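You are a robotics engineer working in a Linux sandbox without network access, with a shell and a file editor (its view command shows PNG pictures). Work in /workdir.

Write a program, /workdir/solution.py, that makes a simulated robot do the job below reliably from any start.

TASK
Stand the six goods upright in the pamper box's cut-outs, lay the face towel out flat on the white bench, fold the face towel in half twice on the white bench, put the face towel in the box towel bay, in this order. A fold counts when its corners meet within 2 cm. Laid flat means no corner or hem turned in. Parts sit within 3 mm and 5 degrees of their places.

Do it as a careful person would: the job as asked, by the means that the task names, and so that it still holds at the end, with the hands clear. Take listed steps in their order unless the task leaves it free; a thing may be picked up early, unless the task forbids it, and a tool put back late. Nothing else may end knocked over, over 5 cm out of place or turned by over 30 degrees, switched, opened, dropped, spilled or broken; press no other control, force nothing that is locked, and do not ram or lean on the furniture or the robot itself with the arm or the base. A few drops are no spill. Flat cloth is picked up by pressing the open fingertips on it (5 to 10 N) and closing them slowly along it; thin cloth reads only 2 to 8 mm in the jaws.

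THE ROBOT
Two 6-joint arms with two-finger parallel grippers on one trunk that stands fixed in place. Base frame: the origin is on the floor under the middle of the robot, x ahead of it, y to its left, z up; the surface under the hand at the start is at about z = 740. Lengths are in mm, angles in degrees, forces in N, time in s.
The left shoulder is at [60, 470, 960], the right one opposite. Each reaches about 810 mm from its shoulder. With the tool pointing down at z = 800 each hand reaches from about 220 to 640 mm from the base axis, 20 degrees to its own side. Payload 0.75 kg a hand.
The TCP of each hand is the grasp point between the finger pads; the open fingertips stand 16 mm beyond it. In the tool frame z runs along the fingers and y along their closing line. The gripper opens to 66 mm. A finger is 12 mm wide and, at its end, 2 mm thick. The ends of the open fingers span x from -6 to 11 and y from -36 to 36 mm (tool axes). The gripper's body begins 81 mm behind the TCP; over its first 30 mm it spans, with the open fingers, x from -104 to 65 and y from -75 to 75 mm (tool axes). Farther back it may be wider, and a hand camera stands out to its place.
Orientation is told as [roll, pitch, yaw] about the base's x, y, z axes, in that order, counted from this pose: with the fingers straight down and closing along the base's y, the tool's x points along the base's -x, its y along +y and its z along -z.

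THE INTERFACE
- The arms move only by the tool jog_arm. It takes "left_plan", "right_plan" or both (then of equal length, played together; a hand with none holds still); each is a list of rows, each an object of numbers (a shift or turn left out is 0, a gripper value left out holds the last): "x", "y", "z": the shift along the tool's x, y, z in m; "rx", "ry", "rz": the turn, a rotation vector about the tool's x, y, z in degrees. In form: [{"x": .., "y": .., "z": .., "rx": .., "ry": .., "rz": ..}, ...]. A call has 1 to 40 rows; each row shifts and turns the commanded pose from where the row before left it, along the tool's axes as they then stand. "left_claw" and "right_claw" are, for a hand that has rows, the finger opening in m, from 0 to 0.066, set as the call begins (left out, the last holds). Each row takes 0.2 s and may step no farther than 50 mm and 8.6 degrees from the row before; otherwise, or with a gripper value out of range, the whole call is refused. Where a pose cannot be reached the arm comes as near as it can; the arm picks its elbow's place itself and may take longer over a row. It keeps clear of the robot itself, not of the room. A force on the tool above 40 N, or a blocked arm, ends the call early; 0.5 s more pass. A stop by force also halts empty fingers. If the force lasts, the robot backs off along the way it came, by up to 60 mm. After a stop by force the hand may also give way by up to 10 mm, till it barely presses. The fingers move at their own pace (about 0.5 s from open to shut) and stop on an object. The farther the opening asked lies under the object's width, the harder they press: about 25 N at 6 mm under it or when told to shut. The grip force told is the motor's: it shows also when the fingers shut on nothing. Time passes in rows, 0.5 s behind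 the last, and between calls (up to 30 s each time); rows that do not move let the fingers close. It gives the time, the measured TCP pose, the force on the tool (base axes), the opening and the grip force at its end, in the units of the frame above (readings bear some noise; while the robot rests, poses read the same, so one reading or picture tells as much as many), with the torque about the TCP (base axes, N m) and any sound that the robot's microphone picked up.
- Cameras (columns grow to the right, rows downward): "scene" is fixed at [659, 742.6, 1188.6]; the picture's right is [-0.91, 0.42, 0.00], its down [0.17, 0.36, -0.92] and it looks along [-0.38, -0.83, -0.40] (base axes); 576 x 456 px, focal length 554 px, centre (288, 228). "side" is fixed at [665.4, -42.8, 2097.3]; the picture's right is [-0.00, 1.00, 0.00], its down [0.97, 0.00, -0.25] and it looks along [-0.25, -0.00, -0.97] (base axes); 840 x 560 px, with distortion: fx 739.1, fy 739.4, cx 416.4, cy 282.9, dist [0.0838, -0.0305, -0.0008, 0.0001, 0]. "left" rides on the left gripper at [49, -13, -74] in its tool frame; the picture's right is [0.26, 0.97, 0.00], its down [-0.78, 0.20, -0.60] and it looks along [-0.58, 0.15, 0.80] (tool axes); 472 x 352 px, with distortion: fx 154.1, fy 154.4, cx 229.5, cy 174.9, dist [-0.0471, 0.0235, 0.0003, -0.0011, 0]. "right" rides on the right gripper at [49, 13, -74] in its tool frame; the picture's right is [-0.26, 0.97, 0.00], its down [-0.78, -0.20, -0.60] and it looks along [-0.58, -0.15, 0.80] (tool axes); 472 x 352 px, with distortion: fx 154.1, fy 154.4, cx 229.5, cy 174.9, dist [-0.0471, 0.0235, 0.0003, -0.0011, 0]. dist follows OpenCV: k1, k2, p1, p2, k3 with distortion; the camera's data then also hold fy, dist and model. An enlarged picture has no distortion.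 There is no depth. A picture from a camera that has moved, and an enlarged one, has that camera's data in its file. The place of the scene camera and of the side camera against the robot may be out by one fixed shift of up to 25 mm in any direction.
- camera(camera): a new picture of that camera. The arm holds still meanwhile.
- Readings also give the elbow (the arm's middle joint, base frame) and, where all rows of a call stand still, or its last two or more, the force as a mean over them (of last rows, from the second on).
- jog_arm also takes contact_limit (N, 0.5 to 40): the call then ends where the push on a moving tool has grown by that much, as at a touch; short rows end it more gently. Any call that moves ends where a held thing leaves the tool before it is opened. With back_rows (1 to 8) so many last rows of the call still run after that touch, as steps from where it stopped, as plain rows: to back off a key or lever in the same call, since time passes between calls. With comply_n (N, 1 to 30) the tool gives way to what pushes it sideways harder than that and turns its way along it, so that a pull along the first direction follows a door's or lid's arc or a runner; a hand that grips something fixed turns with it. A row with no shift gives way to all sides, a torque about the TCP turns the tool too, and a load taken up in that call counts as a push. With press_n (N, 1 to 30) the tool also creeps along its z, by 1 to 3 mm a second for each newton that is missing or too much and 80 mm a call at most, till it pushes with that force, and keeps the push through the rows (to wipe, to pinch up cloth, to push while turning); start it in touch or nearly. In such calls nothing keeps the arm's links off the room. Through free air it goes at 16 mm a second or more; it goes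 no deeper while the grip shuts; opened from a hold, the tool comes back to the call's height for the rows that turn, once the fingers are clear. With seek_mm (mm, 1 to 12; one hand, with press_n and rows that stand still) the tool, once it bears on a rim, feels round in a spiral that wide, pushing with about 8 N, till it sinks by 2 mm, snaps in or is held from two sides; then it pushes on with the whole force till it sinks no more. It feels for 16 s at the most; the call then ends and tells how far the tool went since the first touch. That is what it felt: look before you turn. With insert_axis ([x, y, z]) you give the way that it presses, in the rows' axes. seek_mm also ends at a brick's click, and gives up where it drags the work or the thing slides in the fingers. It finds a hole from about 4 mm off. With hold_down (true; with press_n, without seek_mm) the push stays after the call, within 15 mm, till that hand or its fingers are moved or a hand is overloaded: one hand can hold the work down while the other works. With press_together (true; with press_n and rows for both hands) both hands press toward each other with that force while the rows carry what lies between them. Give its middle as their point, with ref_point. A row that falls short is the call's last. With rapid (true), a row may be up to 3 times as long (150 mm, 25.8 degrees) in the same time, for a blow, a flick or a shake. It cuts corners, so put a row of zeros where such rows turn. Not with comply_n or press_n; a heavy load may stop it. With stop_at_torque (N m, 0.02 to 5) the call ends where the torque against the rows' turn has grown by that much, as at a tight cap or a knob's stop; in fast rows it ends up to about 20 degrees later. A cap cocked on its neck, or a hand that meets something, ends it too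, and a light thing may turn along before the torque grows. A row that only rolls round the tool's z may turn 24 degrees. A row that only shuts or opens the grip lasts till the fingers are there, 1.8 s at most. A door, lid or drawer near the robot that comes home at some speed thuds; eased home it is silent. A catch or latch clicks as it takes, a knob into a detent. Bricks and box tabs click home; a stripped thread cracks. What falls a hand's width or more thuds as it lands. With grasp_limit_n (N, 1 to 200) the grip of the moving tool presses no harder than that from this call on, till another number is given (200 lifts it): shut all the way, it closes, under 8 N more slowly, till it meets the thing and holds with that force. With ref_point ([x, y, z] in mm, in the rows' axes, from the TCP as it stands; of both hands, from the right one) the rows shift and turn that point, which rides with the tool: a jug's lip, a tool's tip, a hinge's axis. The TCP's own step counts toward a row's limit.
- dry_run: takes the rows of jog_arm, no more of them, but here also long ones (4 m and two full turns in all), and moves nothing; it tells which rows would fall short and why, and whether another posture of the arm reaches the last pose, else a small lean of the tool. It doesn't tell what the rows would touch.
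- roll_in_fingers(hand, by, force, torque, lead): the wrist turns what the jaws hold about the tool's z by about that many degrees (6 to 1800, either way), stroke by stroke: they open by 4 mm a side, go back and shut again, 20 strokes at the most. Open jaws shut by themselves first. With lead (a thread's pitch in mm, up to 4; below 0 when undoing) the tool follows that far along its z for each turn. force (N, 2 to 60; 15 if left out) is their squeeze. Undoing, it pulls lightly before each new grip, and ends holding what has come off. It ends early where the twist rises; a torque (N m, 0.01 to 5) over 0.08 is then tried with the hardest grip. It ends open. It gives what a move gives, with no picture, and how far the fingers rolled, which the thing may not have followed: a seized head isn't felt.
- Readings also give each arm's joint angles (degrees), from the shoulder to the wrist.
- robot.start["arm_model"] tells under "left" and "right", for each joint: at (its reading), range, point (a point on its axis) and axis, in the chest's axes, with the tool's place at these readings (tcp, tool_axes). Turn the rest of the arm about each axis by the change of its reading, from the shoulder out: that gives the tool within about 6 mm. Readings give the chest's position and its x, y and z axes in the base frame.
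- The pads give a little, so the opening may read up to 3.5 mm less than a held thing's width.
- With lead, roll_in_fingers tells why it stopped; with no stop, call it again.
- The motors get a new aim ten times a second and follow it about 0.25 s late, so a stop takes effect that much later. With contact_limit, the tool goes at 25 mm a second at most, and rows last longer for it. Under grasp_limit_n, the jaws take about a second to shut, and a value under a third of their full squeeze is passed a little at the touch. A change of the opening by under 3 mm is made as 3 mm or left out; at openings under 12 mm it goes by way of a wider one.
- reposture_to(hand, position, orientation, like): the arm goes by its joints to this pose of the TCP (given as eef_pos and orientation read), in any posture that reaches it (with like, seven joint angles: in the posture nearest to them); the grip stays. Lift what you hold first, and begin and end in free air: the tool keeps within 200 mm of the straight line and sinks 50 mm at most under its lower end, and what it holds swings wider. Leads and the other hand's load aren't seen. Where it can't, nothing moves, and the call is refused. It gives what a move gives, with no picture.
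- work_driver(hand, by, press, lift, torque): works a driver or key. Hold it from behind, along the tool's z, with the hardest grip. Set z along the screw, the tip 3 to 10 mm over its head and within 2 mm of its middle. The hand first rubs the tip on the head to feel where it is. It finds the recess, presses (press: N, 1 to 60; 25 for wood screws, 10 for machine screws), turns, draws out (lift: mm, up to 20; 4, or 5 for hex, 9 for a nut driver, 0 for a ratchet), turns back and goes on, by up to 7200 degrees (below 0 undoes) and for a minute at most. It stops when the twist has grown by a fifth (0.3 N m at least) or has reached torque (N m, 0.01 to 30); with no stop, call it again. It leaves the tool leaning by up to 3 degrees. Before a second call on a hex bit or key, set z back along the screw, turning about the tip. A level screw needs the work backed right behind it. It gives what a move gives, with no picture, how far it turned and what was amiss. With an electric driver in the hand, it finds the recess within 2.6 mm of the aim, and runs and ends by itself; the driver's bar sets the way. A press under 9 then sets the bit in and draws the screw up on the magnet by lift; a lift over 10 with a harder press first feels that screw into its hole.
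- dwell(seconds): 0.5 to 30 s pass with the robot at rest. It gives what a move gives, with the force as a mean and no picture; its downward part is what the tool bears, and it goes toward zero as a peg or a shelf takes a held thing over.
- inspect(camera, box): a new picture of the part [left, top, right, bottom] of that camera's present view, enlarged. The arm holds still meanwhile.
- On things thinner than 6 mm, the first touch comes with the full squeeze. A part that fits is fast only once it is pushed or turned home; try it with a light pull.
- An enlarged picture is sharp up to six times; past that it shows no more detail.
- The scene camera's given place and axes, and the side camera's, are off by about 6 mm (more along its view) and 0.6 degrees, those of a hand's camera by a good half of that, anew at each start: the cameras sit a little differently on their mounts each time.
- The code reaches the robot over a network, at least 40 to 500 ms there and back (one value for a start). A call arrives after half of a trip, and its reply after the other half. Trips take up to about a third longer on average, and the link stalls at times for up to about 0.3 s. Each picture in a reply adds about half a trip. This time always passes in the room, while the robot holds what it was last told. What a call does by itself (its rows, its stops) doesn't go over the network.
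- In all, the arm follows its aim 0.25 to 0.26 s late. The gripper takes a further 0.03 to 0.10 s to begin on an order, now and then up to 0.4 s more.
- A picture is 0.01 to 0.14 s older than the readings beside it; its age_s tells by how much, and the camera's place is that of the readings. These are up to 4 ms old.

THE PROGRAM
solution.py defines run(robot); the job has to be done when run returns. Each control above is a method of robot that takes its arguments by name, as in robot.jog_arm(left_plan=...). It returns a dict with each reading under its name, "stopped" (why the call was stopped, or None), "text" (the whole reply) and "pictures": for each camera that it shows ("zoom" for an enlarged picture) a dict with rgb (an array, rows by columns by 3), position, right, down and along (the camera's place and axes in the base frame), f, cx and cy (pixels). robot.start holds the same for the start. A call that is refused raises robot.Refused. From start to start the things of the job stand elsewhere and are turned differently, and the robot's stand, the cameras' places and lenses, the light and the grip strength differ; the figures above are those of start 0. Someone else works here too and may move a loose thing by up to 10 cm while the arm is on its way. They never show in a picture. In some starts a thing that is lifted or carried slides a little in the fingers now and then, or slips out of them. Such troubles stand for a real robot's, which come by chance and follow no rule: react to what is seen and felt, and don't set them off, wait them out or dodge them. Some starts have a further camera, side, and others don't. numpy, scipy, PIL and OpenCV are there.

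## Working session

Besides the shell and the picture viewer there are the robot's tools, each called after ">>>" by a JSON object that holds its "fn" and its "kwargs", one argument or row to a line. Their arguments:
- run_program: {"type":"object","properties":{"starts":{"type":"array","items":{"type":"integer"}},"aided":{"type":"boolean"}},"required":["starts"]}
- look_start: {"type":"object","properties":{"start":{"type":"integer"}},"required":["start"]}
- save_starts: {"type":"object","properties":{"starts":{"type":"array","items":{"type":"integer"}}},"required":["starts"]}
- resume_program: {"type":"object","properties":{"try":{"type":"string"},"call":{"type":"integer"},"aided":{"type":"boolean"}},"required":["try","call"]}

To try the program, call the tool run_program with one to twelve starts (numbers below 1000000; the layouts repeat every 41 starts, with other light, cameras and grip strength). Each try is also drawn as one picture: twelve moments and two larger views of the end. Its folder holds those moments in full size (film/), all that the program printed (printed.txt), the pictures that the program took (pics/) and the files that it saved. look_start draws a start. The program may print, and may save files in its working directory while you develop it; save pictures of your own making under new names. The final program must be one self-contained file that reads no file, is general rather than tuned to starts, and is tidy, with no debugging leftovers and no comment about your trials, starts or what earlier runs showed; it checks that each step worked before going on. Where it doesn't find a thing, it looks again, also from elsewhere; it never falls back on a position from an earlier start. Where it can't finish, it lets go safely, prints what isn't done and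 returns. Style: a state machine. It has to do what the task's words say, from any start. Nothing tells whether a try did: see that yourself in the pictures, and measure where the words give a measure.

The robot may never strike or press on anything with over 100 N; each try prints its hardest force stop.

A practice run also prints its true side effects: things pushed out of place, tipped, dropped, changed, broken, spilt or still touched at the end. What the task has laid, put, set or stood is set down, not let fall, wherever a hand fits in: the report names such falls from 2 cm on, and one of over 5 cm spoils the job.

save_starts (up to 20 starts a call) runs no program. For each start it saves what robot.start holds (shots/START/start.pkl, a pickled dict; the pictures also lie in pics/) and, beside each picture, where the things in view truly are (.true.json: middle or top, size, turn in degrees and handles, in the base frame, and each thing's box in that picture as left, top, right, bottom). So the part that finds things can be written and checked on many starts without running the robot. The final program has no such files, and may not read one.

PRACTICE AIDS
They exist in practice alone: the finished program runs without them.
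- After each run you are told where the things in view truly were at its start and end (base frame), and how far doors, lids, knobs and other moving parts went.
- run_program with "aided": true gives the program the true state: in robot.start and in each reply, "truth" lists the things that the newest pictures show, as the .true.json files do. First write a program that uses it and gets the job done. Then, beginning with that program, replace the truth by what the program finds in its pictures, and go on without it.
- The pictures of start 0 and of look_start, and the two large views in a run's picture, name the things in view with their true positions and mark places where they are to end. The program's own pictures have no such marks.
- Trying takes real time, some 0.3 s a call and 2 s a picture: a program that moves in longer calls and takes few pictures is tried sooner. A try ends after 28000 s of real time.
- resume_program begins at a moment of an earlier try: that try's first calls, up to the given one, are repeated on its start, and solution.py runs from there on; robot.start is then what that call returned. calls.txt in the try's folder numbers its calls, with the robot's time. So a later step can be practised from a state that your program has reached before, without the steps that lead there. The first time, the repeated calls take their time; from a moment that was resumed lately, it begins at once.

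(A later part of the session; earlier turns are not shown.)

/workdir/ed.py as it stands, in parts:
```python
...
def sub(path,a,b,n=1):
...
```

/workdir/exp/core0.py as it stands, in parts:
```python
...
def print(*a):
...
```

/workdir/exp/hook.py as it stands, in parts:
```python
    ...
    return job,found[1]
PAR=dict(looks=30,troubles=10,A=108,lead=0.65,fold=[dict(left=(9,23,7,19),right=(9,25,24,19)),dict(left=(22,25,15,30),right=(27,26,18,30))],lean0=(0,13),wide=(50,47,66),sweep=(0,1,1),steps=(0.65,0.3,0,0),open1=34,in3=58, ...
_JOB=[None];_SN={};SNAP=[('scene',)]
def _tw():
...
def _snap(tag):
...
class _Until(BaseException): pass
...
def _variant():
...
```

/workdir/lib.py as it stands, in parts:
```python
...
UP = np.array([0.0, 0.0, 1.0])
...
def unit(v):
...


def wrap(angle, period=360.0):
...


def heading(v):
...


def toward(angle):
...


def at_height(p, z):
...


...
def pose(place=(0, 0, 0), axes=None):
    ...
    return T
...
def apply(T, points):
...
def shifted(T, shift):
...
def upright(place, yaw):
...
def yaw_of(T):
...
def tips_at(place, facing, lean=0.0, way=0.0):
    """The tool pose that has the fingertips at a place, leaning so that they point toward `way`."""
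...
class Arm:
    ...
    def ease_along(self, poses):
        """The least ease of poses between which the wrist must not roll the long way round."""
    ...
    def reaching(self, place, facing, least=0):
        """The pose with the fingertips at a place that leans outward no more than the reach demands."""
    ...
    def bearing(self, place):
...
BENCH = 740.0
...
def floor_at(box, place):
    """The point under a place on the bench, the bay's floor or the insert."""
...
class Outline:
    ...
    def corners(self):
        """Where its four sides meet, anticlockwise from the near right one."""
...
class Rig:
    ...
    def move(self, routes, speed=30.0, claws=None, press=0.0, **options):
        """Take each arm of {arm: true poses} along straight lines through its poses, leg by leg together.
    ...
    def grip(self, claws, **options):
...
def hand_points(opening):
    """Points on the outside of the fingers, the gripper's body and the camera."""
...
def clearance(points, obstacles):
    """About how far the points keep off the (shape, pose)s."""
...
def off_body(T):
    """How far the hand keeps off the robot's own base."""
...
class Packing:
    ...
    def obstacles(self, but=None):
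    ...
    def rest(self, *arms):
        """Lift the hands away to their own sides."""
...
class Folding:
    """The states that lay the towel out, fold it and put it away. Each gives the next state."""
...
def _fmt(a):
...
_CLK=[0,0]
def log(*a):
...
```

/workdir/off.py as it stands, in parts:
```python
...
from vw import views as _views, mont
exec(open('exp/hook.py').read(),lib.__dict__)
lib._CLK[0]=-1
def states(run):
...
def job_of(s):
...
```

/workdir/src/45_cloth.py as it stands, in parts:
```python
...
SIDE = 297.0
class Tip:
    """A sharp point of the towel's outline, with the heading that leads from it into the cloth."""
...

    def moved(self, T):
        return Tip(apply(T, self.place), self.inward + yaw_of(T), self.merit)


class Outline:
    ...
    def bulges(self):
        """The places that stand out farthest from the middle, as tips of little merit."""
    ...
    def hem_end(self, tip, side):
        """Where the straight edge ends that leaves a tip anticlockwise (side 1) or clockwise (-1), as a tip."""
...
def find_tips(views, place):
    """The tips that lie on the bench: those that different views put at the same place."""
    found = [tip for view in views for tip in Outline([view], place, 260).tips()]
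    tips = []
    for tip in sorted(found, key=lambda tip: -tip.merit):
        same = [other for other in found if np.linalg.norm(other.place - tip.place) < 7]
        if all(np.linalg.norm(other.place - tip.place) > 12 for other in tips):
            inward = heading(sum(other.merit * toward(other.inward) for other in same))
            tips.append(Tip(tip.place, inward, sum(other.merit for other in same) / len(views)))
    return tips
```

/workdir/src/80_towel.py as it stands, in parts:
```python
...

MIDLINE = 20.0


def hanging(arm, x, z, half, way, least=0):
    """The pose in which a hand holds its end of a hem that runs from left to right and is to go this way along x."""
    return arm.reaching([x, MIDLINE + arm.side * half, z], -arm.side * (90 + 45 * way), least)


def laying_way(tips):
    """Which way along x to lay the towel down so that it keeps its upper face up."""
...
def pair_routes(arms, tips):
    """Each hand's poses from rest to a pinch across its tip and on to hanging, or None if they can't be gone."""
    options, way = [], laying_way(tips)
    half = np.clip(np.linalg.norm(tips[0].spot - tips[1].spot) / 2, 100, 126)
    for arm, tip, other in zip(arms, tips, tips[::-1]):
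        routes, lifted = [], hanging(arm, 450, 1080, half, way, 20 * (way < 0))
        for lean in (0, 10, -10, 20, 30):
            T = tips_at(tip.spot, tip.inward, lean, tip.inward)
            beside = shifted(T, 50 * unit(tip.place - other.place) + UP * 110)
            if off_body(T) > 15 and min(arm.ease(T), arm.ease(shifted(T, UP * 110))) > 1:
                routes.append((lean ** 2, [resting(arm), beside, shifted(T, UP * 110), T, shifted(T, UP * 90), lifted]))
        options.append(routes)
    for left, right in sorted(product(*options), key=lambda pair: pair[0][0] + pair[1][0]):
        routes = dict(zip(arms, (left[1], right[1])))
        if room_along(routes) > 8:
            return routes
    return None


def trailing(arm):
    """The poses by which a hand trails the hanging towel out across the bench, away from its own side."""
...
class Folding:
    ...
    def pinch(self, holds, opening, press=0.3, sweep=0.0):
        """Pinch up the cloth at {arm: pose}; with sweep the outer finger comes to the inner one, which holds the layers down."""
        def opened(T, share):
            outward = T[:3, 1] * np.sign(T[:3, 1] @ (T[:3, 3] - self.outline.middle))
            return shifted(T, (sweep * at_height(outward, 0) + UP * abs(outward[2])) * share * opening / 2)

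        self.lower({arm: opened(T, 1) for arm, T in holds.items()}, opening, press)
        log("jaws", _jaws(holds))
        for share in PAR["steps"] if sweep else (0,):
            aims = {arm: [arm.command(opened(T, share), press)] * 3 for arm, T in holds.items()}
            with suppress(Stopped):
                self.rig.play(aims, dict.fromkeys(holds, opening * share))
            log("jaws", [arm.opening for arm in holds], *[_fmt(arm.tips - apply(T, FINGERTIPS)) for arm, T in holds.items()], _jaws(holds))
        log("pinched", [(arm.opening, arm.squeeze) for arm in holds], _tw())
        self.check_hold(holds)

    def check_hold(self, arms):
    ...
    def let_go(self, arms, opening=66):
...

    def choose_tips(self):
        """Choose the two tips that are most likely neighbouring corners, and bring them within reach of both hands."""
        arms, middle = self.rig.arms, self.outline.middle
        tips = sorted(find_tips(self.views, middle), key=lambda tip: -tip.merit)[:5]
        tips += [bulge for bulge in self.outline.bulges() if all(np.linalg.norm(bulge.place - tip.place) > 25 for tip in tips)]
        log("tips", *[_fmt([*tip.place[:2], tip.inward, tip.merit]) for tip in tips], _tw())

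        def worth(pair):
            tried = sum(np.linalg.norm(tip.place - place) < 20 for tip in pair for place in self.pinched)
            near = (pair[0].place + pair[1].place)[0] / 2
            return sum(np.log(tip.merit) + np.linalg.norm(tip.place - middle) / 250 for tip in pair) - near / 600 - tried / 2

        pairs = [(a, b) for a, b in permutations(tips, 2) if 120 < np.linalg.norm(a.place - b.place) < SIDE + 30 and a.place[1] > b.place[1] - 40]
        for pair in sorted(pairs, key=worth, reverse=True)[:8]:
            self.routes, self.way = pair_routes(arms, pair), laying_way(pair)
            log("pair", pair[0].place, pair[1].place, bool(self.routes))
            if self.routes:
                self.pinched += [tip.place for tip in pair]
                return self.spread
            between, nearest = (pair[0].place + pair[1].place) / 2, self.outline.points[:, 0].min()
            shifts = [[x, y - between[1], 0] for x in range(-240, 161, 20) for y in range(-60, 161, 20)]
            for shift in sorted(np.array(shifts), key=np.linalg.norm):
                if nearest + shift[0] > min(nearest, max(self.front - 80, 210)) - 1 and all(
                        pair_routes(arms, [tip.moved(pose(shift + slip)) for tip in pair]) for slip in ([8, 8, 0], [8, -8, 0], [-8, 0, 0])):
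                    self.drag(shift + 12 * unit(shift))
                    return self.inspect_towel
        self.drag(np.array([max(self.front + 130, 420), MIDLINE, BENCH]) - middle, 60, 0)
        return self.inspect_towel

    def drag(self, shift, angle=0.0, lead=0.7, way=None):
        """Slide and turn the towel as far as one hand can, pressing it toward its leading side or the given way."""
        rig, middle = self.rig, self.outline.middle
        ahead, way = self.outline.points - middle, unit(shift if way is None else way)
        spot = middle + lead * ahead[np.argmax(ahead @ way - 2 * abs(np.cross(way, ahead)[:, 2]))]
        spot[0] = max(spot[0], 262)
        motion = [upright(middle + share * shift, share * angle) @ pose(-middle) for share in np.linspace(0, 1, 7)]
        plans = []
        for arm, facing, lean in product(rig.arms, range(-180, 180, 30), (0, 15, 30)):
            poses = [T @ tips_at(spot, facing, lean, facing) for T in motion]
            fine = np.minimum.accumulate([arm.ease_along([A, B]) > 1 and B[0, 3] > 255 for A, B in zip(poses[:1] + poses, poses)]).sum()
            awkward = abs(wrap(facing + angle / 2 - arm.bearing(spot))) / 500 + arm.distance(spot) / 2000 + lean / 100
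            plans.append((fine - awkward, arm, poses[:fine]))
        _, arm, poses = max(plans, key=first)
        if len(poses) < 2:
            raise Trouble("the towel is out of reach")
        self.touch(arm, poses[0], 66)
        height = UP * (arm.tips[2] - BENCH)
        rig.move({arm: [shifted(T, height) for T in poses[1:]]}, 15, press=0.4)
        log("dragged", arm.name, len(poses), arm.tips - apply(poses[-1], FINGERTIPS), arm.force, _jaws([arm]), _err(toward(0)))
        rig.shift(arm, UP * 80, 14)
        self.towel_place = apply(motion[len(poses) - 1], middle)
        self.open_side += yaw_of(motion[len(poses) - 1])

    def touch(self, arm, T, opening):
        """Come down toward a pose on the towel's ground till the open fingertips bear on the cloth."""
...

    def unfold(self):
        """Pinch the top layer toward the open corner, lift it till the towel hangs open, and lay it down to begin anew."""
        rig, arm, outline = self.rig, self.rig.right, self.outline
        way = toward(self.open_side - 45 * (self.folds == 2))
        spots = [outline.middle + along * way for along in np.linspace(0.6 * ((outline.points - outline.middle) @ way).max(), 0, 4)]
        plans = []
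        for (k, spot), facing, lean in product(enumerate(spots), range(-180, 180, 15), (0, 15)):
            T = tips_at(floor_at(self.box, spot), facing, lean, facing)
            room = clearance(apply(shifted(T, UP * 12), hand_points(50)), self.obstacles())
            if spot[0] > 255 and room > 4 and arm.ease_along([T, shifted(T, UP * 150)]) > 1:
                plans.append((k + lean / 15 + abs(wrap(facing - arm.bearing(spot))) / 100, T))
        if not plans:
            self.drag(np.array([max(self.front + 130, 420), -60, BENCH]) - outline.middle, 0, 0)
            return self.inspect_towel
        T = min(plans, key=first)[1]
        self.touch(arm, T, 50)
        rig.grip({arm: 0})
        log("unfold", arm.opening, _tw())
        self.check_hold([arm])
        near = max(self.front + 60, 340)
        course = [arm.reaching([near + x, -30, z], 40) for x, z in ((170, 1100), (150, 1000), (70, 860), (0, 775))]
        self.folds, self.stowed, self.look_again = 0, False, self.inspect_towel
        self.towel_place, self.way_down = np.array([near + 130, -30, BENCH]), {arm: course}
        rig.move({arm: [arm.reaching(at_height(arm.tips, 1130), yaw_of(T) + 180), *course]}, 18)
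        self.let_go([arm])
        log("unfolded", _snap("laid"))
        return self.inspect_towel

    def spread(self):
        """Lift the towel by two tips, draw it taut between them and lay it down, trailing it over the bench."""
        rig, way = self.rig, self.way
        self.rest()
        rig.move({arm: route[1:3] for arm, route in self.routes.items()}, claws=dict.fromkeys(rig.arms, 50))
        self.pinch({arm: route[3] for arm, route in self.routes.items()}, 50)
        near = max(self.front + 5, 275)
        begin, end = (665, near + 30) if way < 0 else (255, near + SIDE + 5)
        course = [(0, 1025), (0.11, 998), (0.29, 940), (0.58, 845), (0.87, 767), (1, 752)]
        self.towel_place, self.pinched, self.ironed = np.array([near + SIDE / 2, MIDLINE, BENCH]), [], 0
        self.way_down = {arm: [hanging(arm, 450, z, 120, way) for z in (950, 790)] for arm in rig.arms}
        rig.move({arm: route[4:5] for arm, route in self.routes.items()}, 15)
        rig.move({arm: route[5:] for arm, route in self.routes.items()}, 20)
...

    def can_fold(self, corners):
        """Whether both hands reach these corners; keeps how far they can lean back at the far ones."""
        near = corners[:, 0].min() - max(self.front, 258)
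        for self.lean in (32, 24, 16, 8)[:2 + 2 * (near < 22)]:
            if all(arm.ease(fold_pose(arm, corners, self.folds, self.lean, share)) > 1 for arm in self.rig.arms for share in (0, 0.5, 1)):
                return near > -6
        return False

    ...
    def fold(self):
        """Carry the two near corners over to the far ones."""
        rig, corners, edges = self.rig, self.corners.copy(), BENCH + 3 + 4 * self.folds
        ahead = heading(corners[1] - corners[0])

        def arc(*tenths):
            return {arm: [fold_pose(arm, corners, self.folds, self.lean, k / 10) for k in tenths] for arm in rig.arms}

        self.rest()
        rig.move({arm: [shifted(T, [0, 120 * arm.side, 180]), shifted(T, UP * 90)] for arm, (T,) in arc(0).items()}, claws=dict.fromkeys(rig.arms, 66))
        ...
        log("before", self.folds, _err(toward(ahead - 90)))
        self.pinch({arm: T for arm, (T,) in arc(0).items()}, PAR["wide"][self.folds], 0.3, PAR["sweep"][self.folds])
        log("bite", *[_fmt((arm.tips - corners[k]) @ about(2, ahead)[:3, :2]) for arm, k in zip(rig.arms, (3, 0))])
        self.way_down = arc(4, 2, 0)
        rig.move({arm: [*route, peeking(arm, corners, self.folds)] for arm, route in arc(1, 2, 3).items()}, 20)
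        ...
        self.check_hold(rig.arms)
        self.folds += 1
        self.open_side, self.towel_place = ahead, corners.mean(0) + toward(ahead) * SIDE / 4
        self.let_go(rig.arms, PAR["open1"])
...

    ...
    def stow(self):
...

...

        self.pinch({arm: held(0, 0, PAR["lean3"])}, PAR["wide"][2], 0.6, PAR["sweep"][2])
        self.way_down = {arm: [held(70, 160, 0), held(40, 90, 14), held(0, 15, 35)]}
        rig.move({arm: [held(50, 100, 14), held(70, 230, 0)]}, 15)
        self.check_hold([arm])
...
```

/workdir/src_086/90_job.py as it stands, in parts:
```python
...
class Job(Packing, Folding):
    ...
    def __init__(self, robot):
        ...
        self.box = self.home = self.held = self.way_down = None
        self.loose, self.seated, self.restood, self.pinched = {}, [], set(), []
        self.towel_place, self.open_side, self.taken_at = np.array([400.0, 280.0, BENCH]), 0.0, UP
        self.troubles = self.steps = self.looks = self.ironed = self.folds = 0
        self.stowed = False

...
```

View /workdir/dbg/a.png

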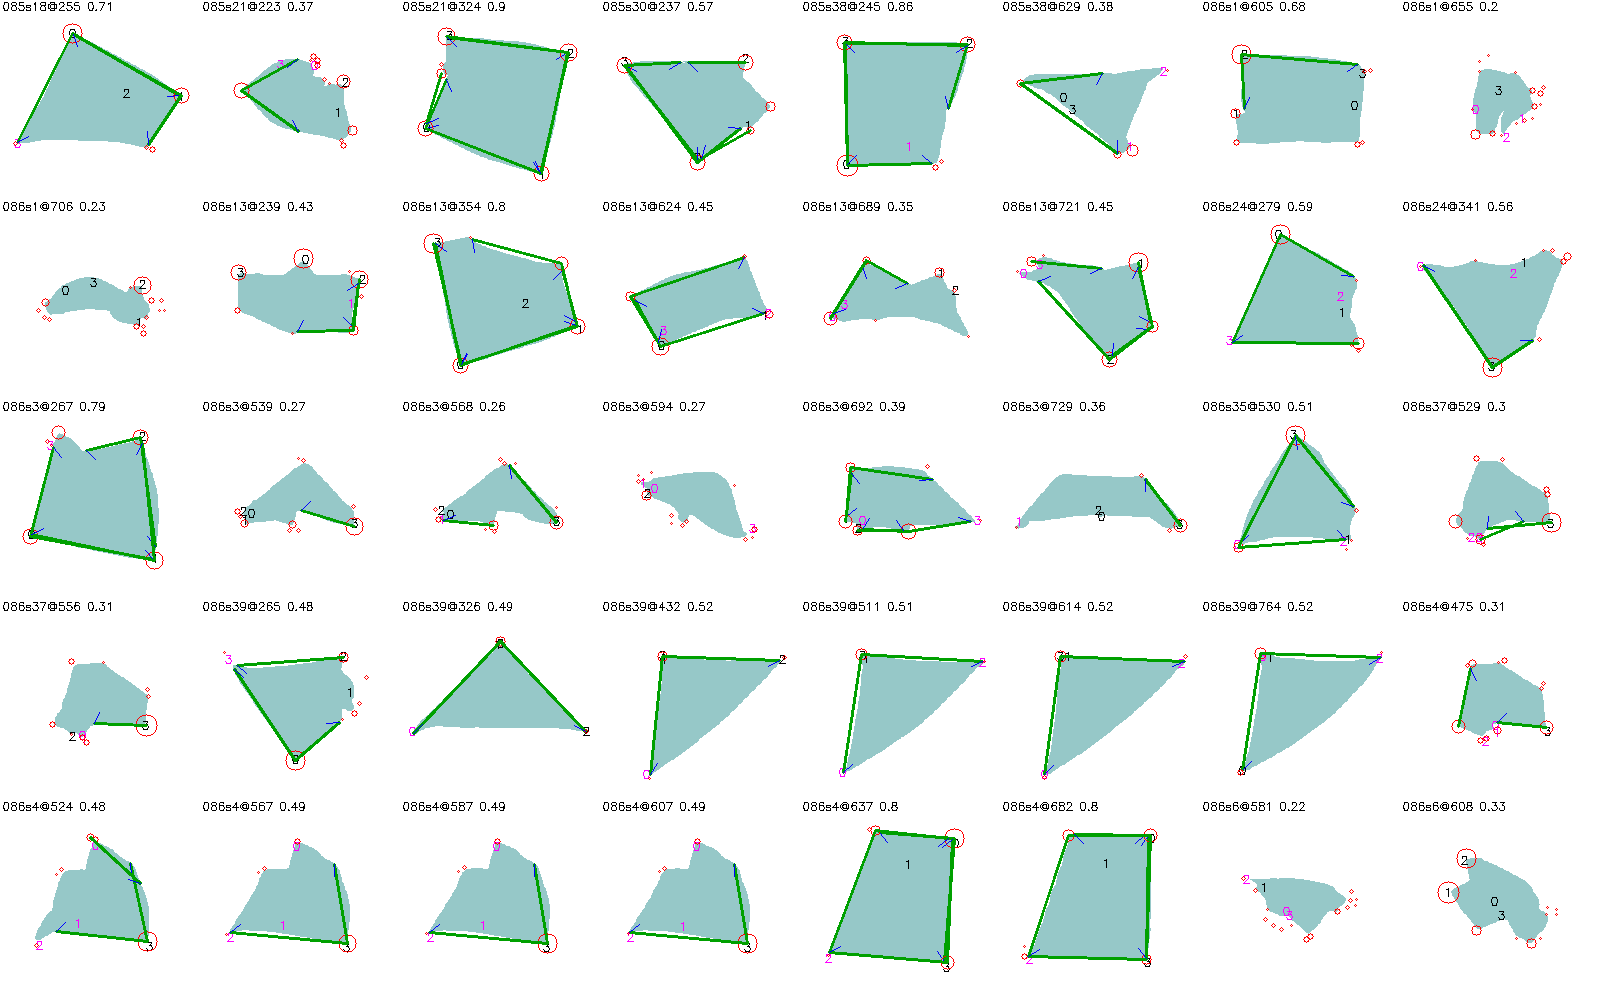

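```bash
cd /workdir && python3 - <<'E'
from ed import sub,between
f='src/80_towel.py'
sub(f,'''    return arm.reaching([x, MIDLINE + arm.side * half, z], -arm.side * (90 + 45 * way), least)''','''    return arm.reaching([x, MIDLINE + arm.side * half, z], -arm.side * (90 + 45 * way), max(least, 118 - half))


def half_span(tips):
    """How far from the midline the hands can go with these tips before the cloth between them may be taut."""
    return int(np.clip(np.linalg.norm(tips[0].spot - tips[1].spot) / 2, 78, 132))''')
sub(f,'''    half = np.clip(np.linalg.norm(tips[0].spot - tips[1].spot) / 2, 100, 126)
''','')
sub(f,'hanging(arm, 450, 1080, half, way, 20 * (way < 0))','hanging(arm, 450, 1080, half_span(tips), way, 20 * (way < 0))')
between(f,'    def choose_tips(self)','    def drag(self','''    def choose_tips(self):
        """Choose two places that are likely the ends of one hem, and bring them within reach of both hands."""
        outline, middle = self.outline, self.outline.middle
        tips = sorted(find_tips(self.views, middle), key=lambda tip: -tip.merit)[:5]
        self.tips = tips = tips + [bulge for bulge in outline.bulges() if all(bulge.gap(tip) > 25 for tip in tips)]
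        log("tips", *[_fmt([*tip.place[:2], tip.inward, tip.merit]) for tip in tips], _tw())
        pairs = [*combinations(tips, 2), *[(tip, outline.hem_end(tip, side)) for tip in tips for side in (1, -1) if tip.merit > 0.25]]
        plans = [self.pair_plan(pair[::order]) for pair in pairs for order in (1, -1) if 140 < pair[0].gap(pair[1]) < SIDE + 30]
        stalled = len(self.areas) > 1 and outline.area < self.areas[-2] + 0.1 * SIDE ** 2
        if stalled or self.dragged > 3 or max(map(first, plans), default=-np.inf) < PAR["least"]:
            return self.unfold
        worth, self.pair, shift, angle = max(plans, key=first)
        log("pair", self.pair[0].place, self.pair[1].place, [tip.merit for tip in self.pair], worth, shift, angle)
        if shift is None:
            self.pinched += self.pair
            return self.spread
        share, ends = 50 / max(abs(angle), 50), outline.points[::20] - middle
        moves = apply(upright(shift, share * angle), ends) - ends
        self.drag(shift, share * angle, 0.7, ends[np.argmax(np.linalg.norm(moves, axis=1) + (moves * unit(ends)).sum(1) / 2)])
        self.dragged += 1
        return self.inspect_towel

    def pair_plan(self, pair):
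        """The worth of lifting the towel by this left and right tip: (worth, pair, shift and turn needed first)."""
        arms, middle = self.rig.arms, self.outline.middle
        worth = sum(np.log(tip.merit) + np.linalg.norm(tip.place - middle) / 250 for tip in pair)
        worth -= sum(tip.gap(tried) < 20 for tip in pair for tried in self.pinched) / 2
        if pair_routes(arms, pair):
            return worth, pair, None, None
        askew = wrap(90 - heading(pair[0].place - pair[1].place))
        for angle in (askew - np.clip(askew, -slant, slant) for slant in (35, 15)):
            turned = upright(middle, angle) @ pose(-middle)
            between = apply(turned, (pair[0].place + pair[1].place) / 2)
            nearest = max(self.front + 15, 215) + between[0] - apply(turned, self.outline.points)[:, 0].min()
            shifts = [np.array([x, y, BENCH]) - between for x in np.arange(max(nearest, 320), 541, 25) for y in (-60, -20, 20, 60)]
            for shift in sorted(shifts, key=np.linalg.norm):
                if all(pair_routes(arms, [tip.moved(shifted(turned, shift + slip)) for tip in pair]) for slip in SLIPS):
                    return worth - 0.2 - 0.5 * self.dragged - abs(angle) / 100, pair, shift, angle
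        return -np.inf, pair, None, None

''')
sub(f,'MIDLINE = 20.0\n','MIDLINE = 20.0\nSLIPS = np.array([[15, 20, 0], [15, -20, 0], [-15, 0, 0]])\n')
between(f,'    def unfold(self)','    def can_fold(self','''    def unfold(self):
        """Lift the top layer by a tip till the towel hangs open, and trail it out to begin anew."""
        rig, outline = self.rig, self.outline
        if self.folds:
            way = toward(self.open_side - 45)
            self.tips = [Tip(outline.points[np.argmax(outline.points @ way)], heading(-way), 1.0)]
        plans = []
        for tip, arm, more, aside, lean in product(self.tips, rig.arms, (0, 15, 35), range(0, 360, 45), (0, 15, 30)):
            spot = floor_at(self.box, tip.spot + more * toward(tip.inward))
            T = tips_at(spot, tip.inward + 180 + aside, lean, arm.bearing(spot))
            room = clearance(apply(shifted(T, UP * 12), hand_points(PAR["narrow"])), self.obstacles())
            if off_body(T) > 15 and room > 4 and arm.ease_along([T, shifted(T, UP * 100)]) > 1:
                tried = sum(tip.gap(other) < 20 for other in self.pinched)
                plans.append((np.log(tip.merit) - tried - more / 30 - abs(wrap(aside)) / 200 - lean / 50, arm, T, tip))
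        if not plans:
            self.drag(np.array([max(self.front + 150, 420), MIDLINE, BENCH]) - outline.middle)
            return self.inspect_towel
        _, arm, T, tip = max(plans, key=first)
        self.pinched.append(tip)
        log("single", arm.name, tip.place, tip.merit, T)
        for opening in (PAR["narrow"], 50):
            self.touch(arm, T, opening)
            rig.grip({arm: 0})
            log("unfold", arm.opening, _tw())
            if arm.opening > 2.2:
                break
        self.check_hold([arm])
        course = trailing(arm)
        self.folds, self.stowed, self.look_again = 0, False, self.inspect_towel
        self.pinched, self.areas, self.dragged = [], [], 0
        self.towel_place, self.way_down = np.array([440, 20, BENCH]), {arm: course}
        above = arm.reaching(at_height(arm.tips + course[0][:3, 3], 2200) / 2, yaw_of(T) + 180)
        rig.move({arm: [shifted(arm.goal, UP * 100), above, *course]}, 18)
        self.let_go([arm])
        log("laid", _snap("laid"))
        return self.inspect_towel

    def spread(self):
        """Lift the towel by two tips, draw it taut between them and lay it down, trailing it over the bench."""
        rig, routes = self.rig, pair_routes(self.rig.arms, self.pair)
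        way, half, near = laying_way(self.pair), half_span(self.pair), max(self.front + 5, 275)
        begin, end = (665, near + 30) if way < 0 else (near - 20, near + SIDE + 5)

        def laying():
            course = [(0, 1025), (0.11, 998), (0.29, 940), (0.58, 845), (0.87, 767), (1, 752)]
            return {arm: [hanging(arm, begin + share * (end - begin), z, half, way) for share, z in course] for arm in rig.arms}

        self.rest()
        rig.move({arm: route[1:3] for arm, route in routes.items()}, claws=dict.fromkeys(rig.arms, PAR["narrow"]))
        self.pinch({arm: route[3] for arm, route in routes.items()}, PAR["narrow"], PAR["light"])
        weak = [arm for arm in rig.arms if arm.opening < PAR["weak"]]
        if weak:
            rig.grip(dict.fromkeys(weak, 30))
            self.pinch({arm: shifted(routes[arm][3], -UP) for arm in weak}, 50)
        self.check_hold(rig.arms)
        self.towel_place, self.way_down = np.array([near + SIDE / 2, MIDLINE, BENCH]), laying()
        self.pinched, self.ironed, self.dragged = [], 0, 0
        self.areas.append(self.outline.area)
        rig.move({arm: route[4:5] for arm, route in routes.items()}, 15)
        rig.move({arm: route[5:] for arm, route in routes.items()}, 20)
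        for half in range(half, 181, 6):
            rig.move({arm: [hanging(arm, begin, 1050, half, way)] for arm in rig.arms}, 20)
            log("hang", half, rig.left.tips - rig.right.tips, [arm.opening for arm in rig.arms], _tw())
            if 2 * half - (rig.left.tips - rig.right.tips)[1] > 11:
                break
        rig.move(laying(), 20)
        log("lying", way, rig.left.tips, rig.right.tips)
        self.let_go(rig.arms)
        log("laid", _snap("laid"))
        return self.inspect_towel

''')
sub(f,'''        log("pinched", [(arm.opening, arm.squeeze) for arm in holds], _tw())
        self.check_hold(holds)
''','''        log("pinched", [(arm.opening, arm.squeeze) for arm in holds], _tw())
''')
sub(f,'''PAR["sweep"][self.folds])
''','''PAR["sweep"][self.folds])
        self.check_hold(rig.arms)
''')
sub(f,'''0.6, PAR["sweep"][2])
''','''0.6, PAR["sweep"][2])
        self.check_hold([arm])
''')
sub(f,'''        self.folds += 1
''','''        self.folds, self.areas = self.folds + 1, []
''')
sub('src/45_cloth.py','''    def moved(self, T):''','''    def gap(self, other):
        return np.linalg.norm(self.place - other.place)

    def moved(self, T):''')
sub('src/45_cloth.py','if np.linalg.norm(other.place - tip.place) < 7]','if other.gap(tip) < 7]')
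sub('src/45_cloth.py','all(np.linalg.norm(other.place - tip.place) > 12 for','all(other.gap(tip) > 12 for')
sub('src/90_job.py','self.restood, self.pinched = {}, [], set(), []','self.restood, self.pinched, self.areas = {}, [], set(), [], []')
sub('src/90_job.py','self.ironed = self.folds','self.dragged = self.ironed = self.folds')
sub('exp/hook.py','PAR=dict(looks=30,troubles=10,A=108,','PAR=dict(least=-3.0,narrow=32,light=0.2,weak=2.4,looks=60,troubles=15,A=102,')
sub('exp/hook.py','wide=(50,47,66)','wide=(50,47,54)');sub('exp/hook.py','in3=58','in3=46');sub('exp/hook.py','end3=60','end3=68')
E
head -12 src/00_head.py; grep -n "def floor_at" -A6 src/*.py
```

```text
from contextlib import suppress
from functools import cached_property, lru_cache
from itertools import permutations, product

import cv2
import numpy as np
from scipy.ndimage import gaussian_filter1d, maximum_filter1d, minimum_filter1d
from scipy.optimize import least_squares
from scipy.spatial import ConvexHull
from scipy.spatial.transform import Rotation
src/40_find.py:182:def floor_at(box, place):
src/40_find.py-183-    """The point under a place on the bench, the bay's floor or the insert."""
src/40_find.py-184-    x, y, _ = apply(inverse(box), at_height(place, BENCH))
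src/40_find.py-185-    return at_height(place, BENCH + (abs(x) < 96 and abs(y) < 161) * (INSERT_TOP if y > 31 else BAY_FLOOR))
src/40_find.py-186-
src/40_find.py-187-
src/40_find.py-188-def find_good(good, views, box, others, in_box=False):
```

```bash
cd /workdir && sed -i 's/import permutations, product/import combinations, product/' src/00_head.py && grep -n permutations src/*.py; cat > exp/k2.py <<'E'
_K=[0]
def bring_flat(self):
    log('FLAT',self.looks,_tw());_K[0]+=1;self.looks=0;_V[0]+=1;_variant()
    if _CLK[1]>1450: raise _Until()
    rs=np.random.RandomState(_V[0]*7+_K[0])
    if _K[0]%2: self.tips=[Tip(c,heading(self.corners.mean(0)-c),rs.uniform(.5,1)) for c in self.corners]
    else: self.tips=[Tip(self.outline.middle+rs.uniform(-110,110,3),rs.uniform(0,360),1.0) for k in range(3)]
    return self.unfold
Folding.bring_flat=bring_flat
_st=_state
def _state(job,state):
    if _CLK[1]>1700 and state.__name__=='inspect_towel': raise _Until()
    return _st(job,state)
CAP=9999
_run=run
def run(robot):
    try: _run(robot)
    except _Until: pass
E
./build.sh exp/k2.py; cat > choose.py <<'E'
import off,lib,pickle,numpy as np,time,sys,collections
from lib import *
D=pickle.load(open('dbg/tips.pkl','rb'))
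j=off.job_of(off.states('086_start39')[-5])
rs=np.random.RandomState(0);cnt=collections.Counter()
for i in rs.permutation(len(D))[:int(sys.argv[1])]:
    d=D[i];j.outline=d['outline'];j.front=d['front'];j.pinched=[];j.areas=[];j.dragged=0;j.views=None;j.pair=None
    lib.find_tips=lambda v,m:d['tips'];out=[]
    j.drag=lambda *a:out.append((a[0].round(),round(a[1])))
    t=time.time();n=j.choose_tips().__name__
    s=''
    if j.pair:
        C=np.array(d['truth']['own_corners']);X=np.linalg.norm(np.array([p.place[:2] for p in j.pair])[:,None]-C[:,:2],axis=2);s=f"{X.argmin(1)} {X.min(1).round()} {[round(float(p.merit),2) for p in j.pair]} L {j.pair[0].gap(j.pair[1]):.0f}"
    print(d['run'][:3],d['run'][9:],d['call'],d['prev'][:6],d['truth']['lies_open'],n[:6],s,*(out[0] if out else ''),f'{time.time()-t:.0f}s')
E
python3 - 40 < choose.py
```

```text
Traceback (most recent call last):
  File "<stdin>", line 10, in <module>
  File "/workdir/lib.py", line 1864, in choose_tips
    plans = [self.pair_plan(pair[::order]) for pair in pairs for order in (1, -1) if 140 < pair[0].gap(pair[1]) < SIDE + 30]
             ~~~~~~~~~~~~~~^^^^^^^^^^^^^^^
  File "/workdir/lib.py", line 1884, in pair_plan
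    if pair_routes(arms, pair):
       ~~~~~~~~~~~^^^^^^^^^^^^
  File "/workdir/lib.py", line 1688, in pair_routes
    routes, lifted = [], hanging(arm, 450, 1080, half_span(tips), way, 20 * (way < 0))
                                                 ~~~~~~~~~^^^^^^
  File "/workdir/lib.py", line 1676, in half_span
    return int(np.clip(np.linalg.norm(tips[0].spot - tips[1].spot) / 2, 78, 132))
                                      ^^^^^^^^^^^^
AttributeError: 'Tip' object has no attribute 'spot'
```

```bash
cd /workdir && sed -i "s/lambda v,m:d\['tips'\]/lambda v,m:[Tip(t.place,t.inward,t.merit) for t in d['tips']]/" choose.py && python3 - 40 < choose.py
```

```text
086 37 187 park_b 0.23 spread [3 1] [ 1. 62.] [0.85, 0.4] L 191 18s
086 1 504 spread 0.35 spread [3 2] [5. 4.] [0.6, 0.74] L 170 24s
086 39 536 choose 0.51 inspec [3 2] [4. 2.] [0.47, 1.0] L 284 [-32. -10.   0.] 0 1s
087 24 339 hang_o 0.48 spread [0 2] [91.  7.] [1.0, 0.83] L 320 2s
086 39 639 choose 0.52 spread [3 2] [2. 4.] [0.53, 1.0] L 289 0s
086 1 182 park_b 0.22 inspec [3 2] [6. 7.] [0.79, 0.57] L 197 [  21. -331.    0.] -13 46s
087 29 587 hang_o 0.48 inspec [2 1] [ 3. 43.] [0.59, 1.0] L 275 [ -77. -126.    0.] 0 1s
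085 21 270 choose 0.46 inspec [0 2] [5. 6.] [0.85, 0.54] L 185 [ 52. 131.   0.] 0 9s
086 39 377 choose 0.5 spread [0 3] [9. 1.] [1.0, 0.5] L 283 1s
086 39 583 choose 0.52 spread [3 2] [ 2. 12.] [0.55, 1.0] L 284 0s
087 29 647 hang_o 0.41 inspec [2 3] [17. 27.] [0.66, 0.49] L 211 [  40. -186.    0.] 0 5s
085 38 446 bring_ 0.98 spread [0 1] [3. 3.] [0.64, 1.0] L 294 0s
085 29 338 choose 0.76 spread [3 0] [1. 1.] [1.0, 0.63] L 295 6s
086 1 550 choose 0.39 spread [0 2] [6. 6.] [0.78, 0.83] L 143 33s
087 13 350 hang_o 0.41 spread [3 1] [47. 21.] [0.68, 0.5] L 211 24s
087 24 435 hang_o 0.53 spread [3 0] [  7. 103.] [0.77, 0.42] L 283 7s
086 4 448 unfold 0.28 spread [2 3] [75. 12.] [0.19, 0.81] L 215 13s
086 3 594 spread 0.27 inspec [2 3] [6. 5.] [0.4, 0.22] L 269 [ 24. -12.   0.] 0 27s
085 38 573 unfold 0.26 inspec [0 2] [133.   1.] [0.21, 0.84] L 203 [20. 82.  0.] 0 15s
087 40 281 hang_o 0.36 inspec [1 0] [ 19. 134.] [0.28, 0.55] L 179 [51.  9.  0.] 49 11s
087 13 281 hang_o 0.54 inspec [1 2] [ 9. 66.] [0.81, 0.4] L 195 [ -91. -166.    0.] 0 7s
087 21 264 hang_o 0.32 spread [0 2] [ 4. 47.] [0.76, 0.4] L 195 32s
086 40 256 spread 0.51 inspec [0 3] [1. 1.] [1.0, 0.77] L 297 [  71. -116.    0.] -11 15s
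087 34 215 hang_o 0.45 spread [0 2] [ 41. 117.] [0.79, 0.18] L 247 1s
087 40 203 park_b 0.24 inspec [3 2] [42.  0.] [0.8, 0.6] L 179 [ -56. -289.    0.] -11 6s
087 34 321 hang_o 0.3 spread [1 2] [107.  28.] [0.68, 0.07] L 215 12s
087 39 251 hang_o 0.67 inspec [2 1] [ 1. 18.] [0.8, 1.0] L 304 [-33.  49.   0.] 18 4s
087 18 255 hang_o 0.46 spread [3 2] [ 1. 68.] [0.82, 0.39] L 181 4s
087 30 187 park_b 0.22 inspec [3 1] [10. 53.] [0.74, 0.4] L 156 [  97. -239.    0.] 0 25s
086 40 279 choose 0.48 inspec [0 3] [2. 1.] [1.0, 0.78] L 298 [  67. -166.    0.] -5 4s
086 6 468 choose 0.21 unfold  55s
087 21 402 hang_o 0.42 spread [1 0] [4. 3.] [0.8, 0.84] L 200 8s
087 18 278 hang_o 0.63 inspec [1 0] [ 9. 76.] [0.8, 0.4] L 157 [  -9. -148.    0.] 24 5s
085 18 200 park_b 0.22 inspec [3 1] [ 3. 76.] [0.77, 0.34] L 244 [   5. -333.    0.] 0 16s
085 17 282 spread 0.8 spread [0 1] [4. 5.] [1.0, 0.79] L 293 4s
085 38 294 choose 0.86 inspec [3 0] [2. 3.] [0.72, 1.0] L 295 [ 73. -32.   0.] 50 1s
085 38 270 choose 0.86 spread [3 2] [5. 6.] [0.53, 1.0] L 292 2s
085 29 239 choose 0.26 spread [3 2] [58.  3.] [0.55, 0.75] L 198 29s
086 35 553 choose 0.66 spread [0 1] [5. 0.] [0.66, 1.0] L 281 13s
086 1 206 choose 0.23 spread [3 2] [4. 5.] [0.61, 0.77] L 205 36s
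```

```bash
cd /workdir && python3 - <<'E'
from ed import sub,between
f='src/80_towel.py'
between(f,'        plans = [self.pair_plan(','        log("pair"','''        pairs = [pair[::order] for pair in pairs for order in (1, -1) if 140 < pair[0].gap(pair[1]) < SIDE + 30]

        def worth(pair):
            tried = sum(tip.gap(other) < 20 for tip in pair for other in self.pinched)
            return sum(np.log(tip.merit) + np.linalg.norm(tip.place - middle) / 250 for tip in pair) - tried / 2

        best = (PAR["least"], None, None, None)
        for pair in sorted(pairs, key=worth, reverse=True):
            cost, shift, angle = self.way_to_lifting(pair, worth(pair) - best[0])
            best = max(best, (worth(pair) - cost, pair, shift, angle), key=first)
        _, self.pair, shift, angle = best
        stalled = len(self.areas) > 1 and outline.area < self.areas[-2] + 0.1 * SIDE ** 2
        if stalled or self.dragged > 3 or not self.pair:
            return self.unfold
''')
sub(f,'for tip in self.pair], worth, shift','for tip in self.pair], best[0], shift')
between(f,'    def pair_plan(','    def drag(self','''    def way_to_lifting(self, pair, most):
        """How to slide the towel till the hands reach a left and a right tip, at less than this cost: (cost, shift, angle)."""
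        arms, middle = self.rig.arms, self.outline.middle
        if most > 0 and pair_routes(arms, pair):
            return 0, None, None
        askew = wrap(90 - heading(pair[0].place - pair[1].place))
        for angle in (askew - np.clip(askew, -slant, slant) for slant in (35, 15)):
            cost, turned = 0.2 + 0.5 * self.dragged + abs(angle) / 100, upright(middle, angle) @ pose(-middle)
            between = apply(turned, (pair[0].place + pair[1].place) / 2)
            nearest = max(self.front + 15, 215) + between[0] - apply(turned, self.outline.points)[:, 0].min()
            shifts = [np.array([x, y, BENCH]) - between for x in np.arange(max(nearest, 320), 541, 30) for y in (-50, 0, 50)]
            for shift in sorted(shifts, key=np.linalg.norm):
                if cost < most and all(pair_routes(arms, [tip.moved(shifted(turned, shift + slip)) for tip in pair]) for slip in SLIPS):
                    return cost, shift, angle
        return np.inf, None, None

''')
E
./build.sh exp/k2.py; python3 - 12 < choose.py
```

```text
086 37 187 park_b 0.23 spread [3 1] [ 1. 62.] [0.85, 0.4] L 191 1s
086 1 504 spread 0.35 spread [3 2] [5. 4.] [0.6, 0.74] L 170 2s
086 39 536 choose 0.51 inspec [3 2] [4. 2.] [0.47, 1.0] L 284 [-32. -30.   0.] 0 0s
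087 24 339 hang_o 0.48 spread [0 2] [91.  7.] [1.0, 0.83] L 320 0s
086 39 639 choose 0.52 spread [3 2] [2. 4.] [0.53, 1.0] L 289 0s
086 1 182 park_b 0.22 inspec [3 2] [6. 7.] [0.79, 0.57] L 197 [   1. -351.    0.] -13 1s
087 29 587 hang_o 0.48 inspec [2 1] [ 3. 43.] [0.59, 1.0] L 275 [ -67. -136.    0.] 0 0s
085 21 270 choose 0.46 inspec [0 2] [5. 6.] [0.85, 0.54] L 185 [ 52. 111.   0.] 0 0s
086 39 377 choose 0.5 spread [0 3] [9. 1.] [1.0, 0.5] L 283 0s
086 39 583 choose 0.52 spread [3 2] [ 2. 12.] [0.55, 1.0] L 284 0s
087 29 647 hang_o 0.41 inspec [2 3] [17. 27.] [0.66, 0.49] L 211 [  10. -216.    0.] 0 0s
085 38 446 bring_ 0.98 spread [0 1] [3. 3.] [0.64, 1.0] L 294 0s
```

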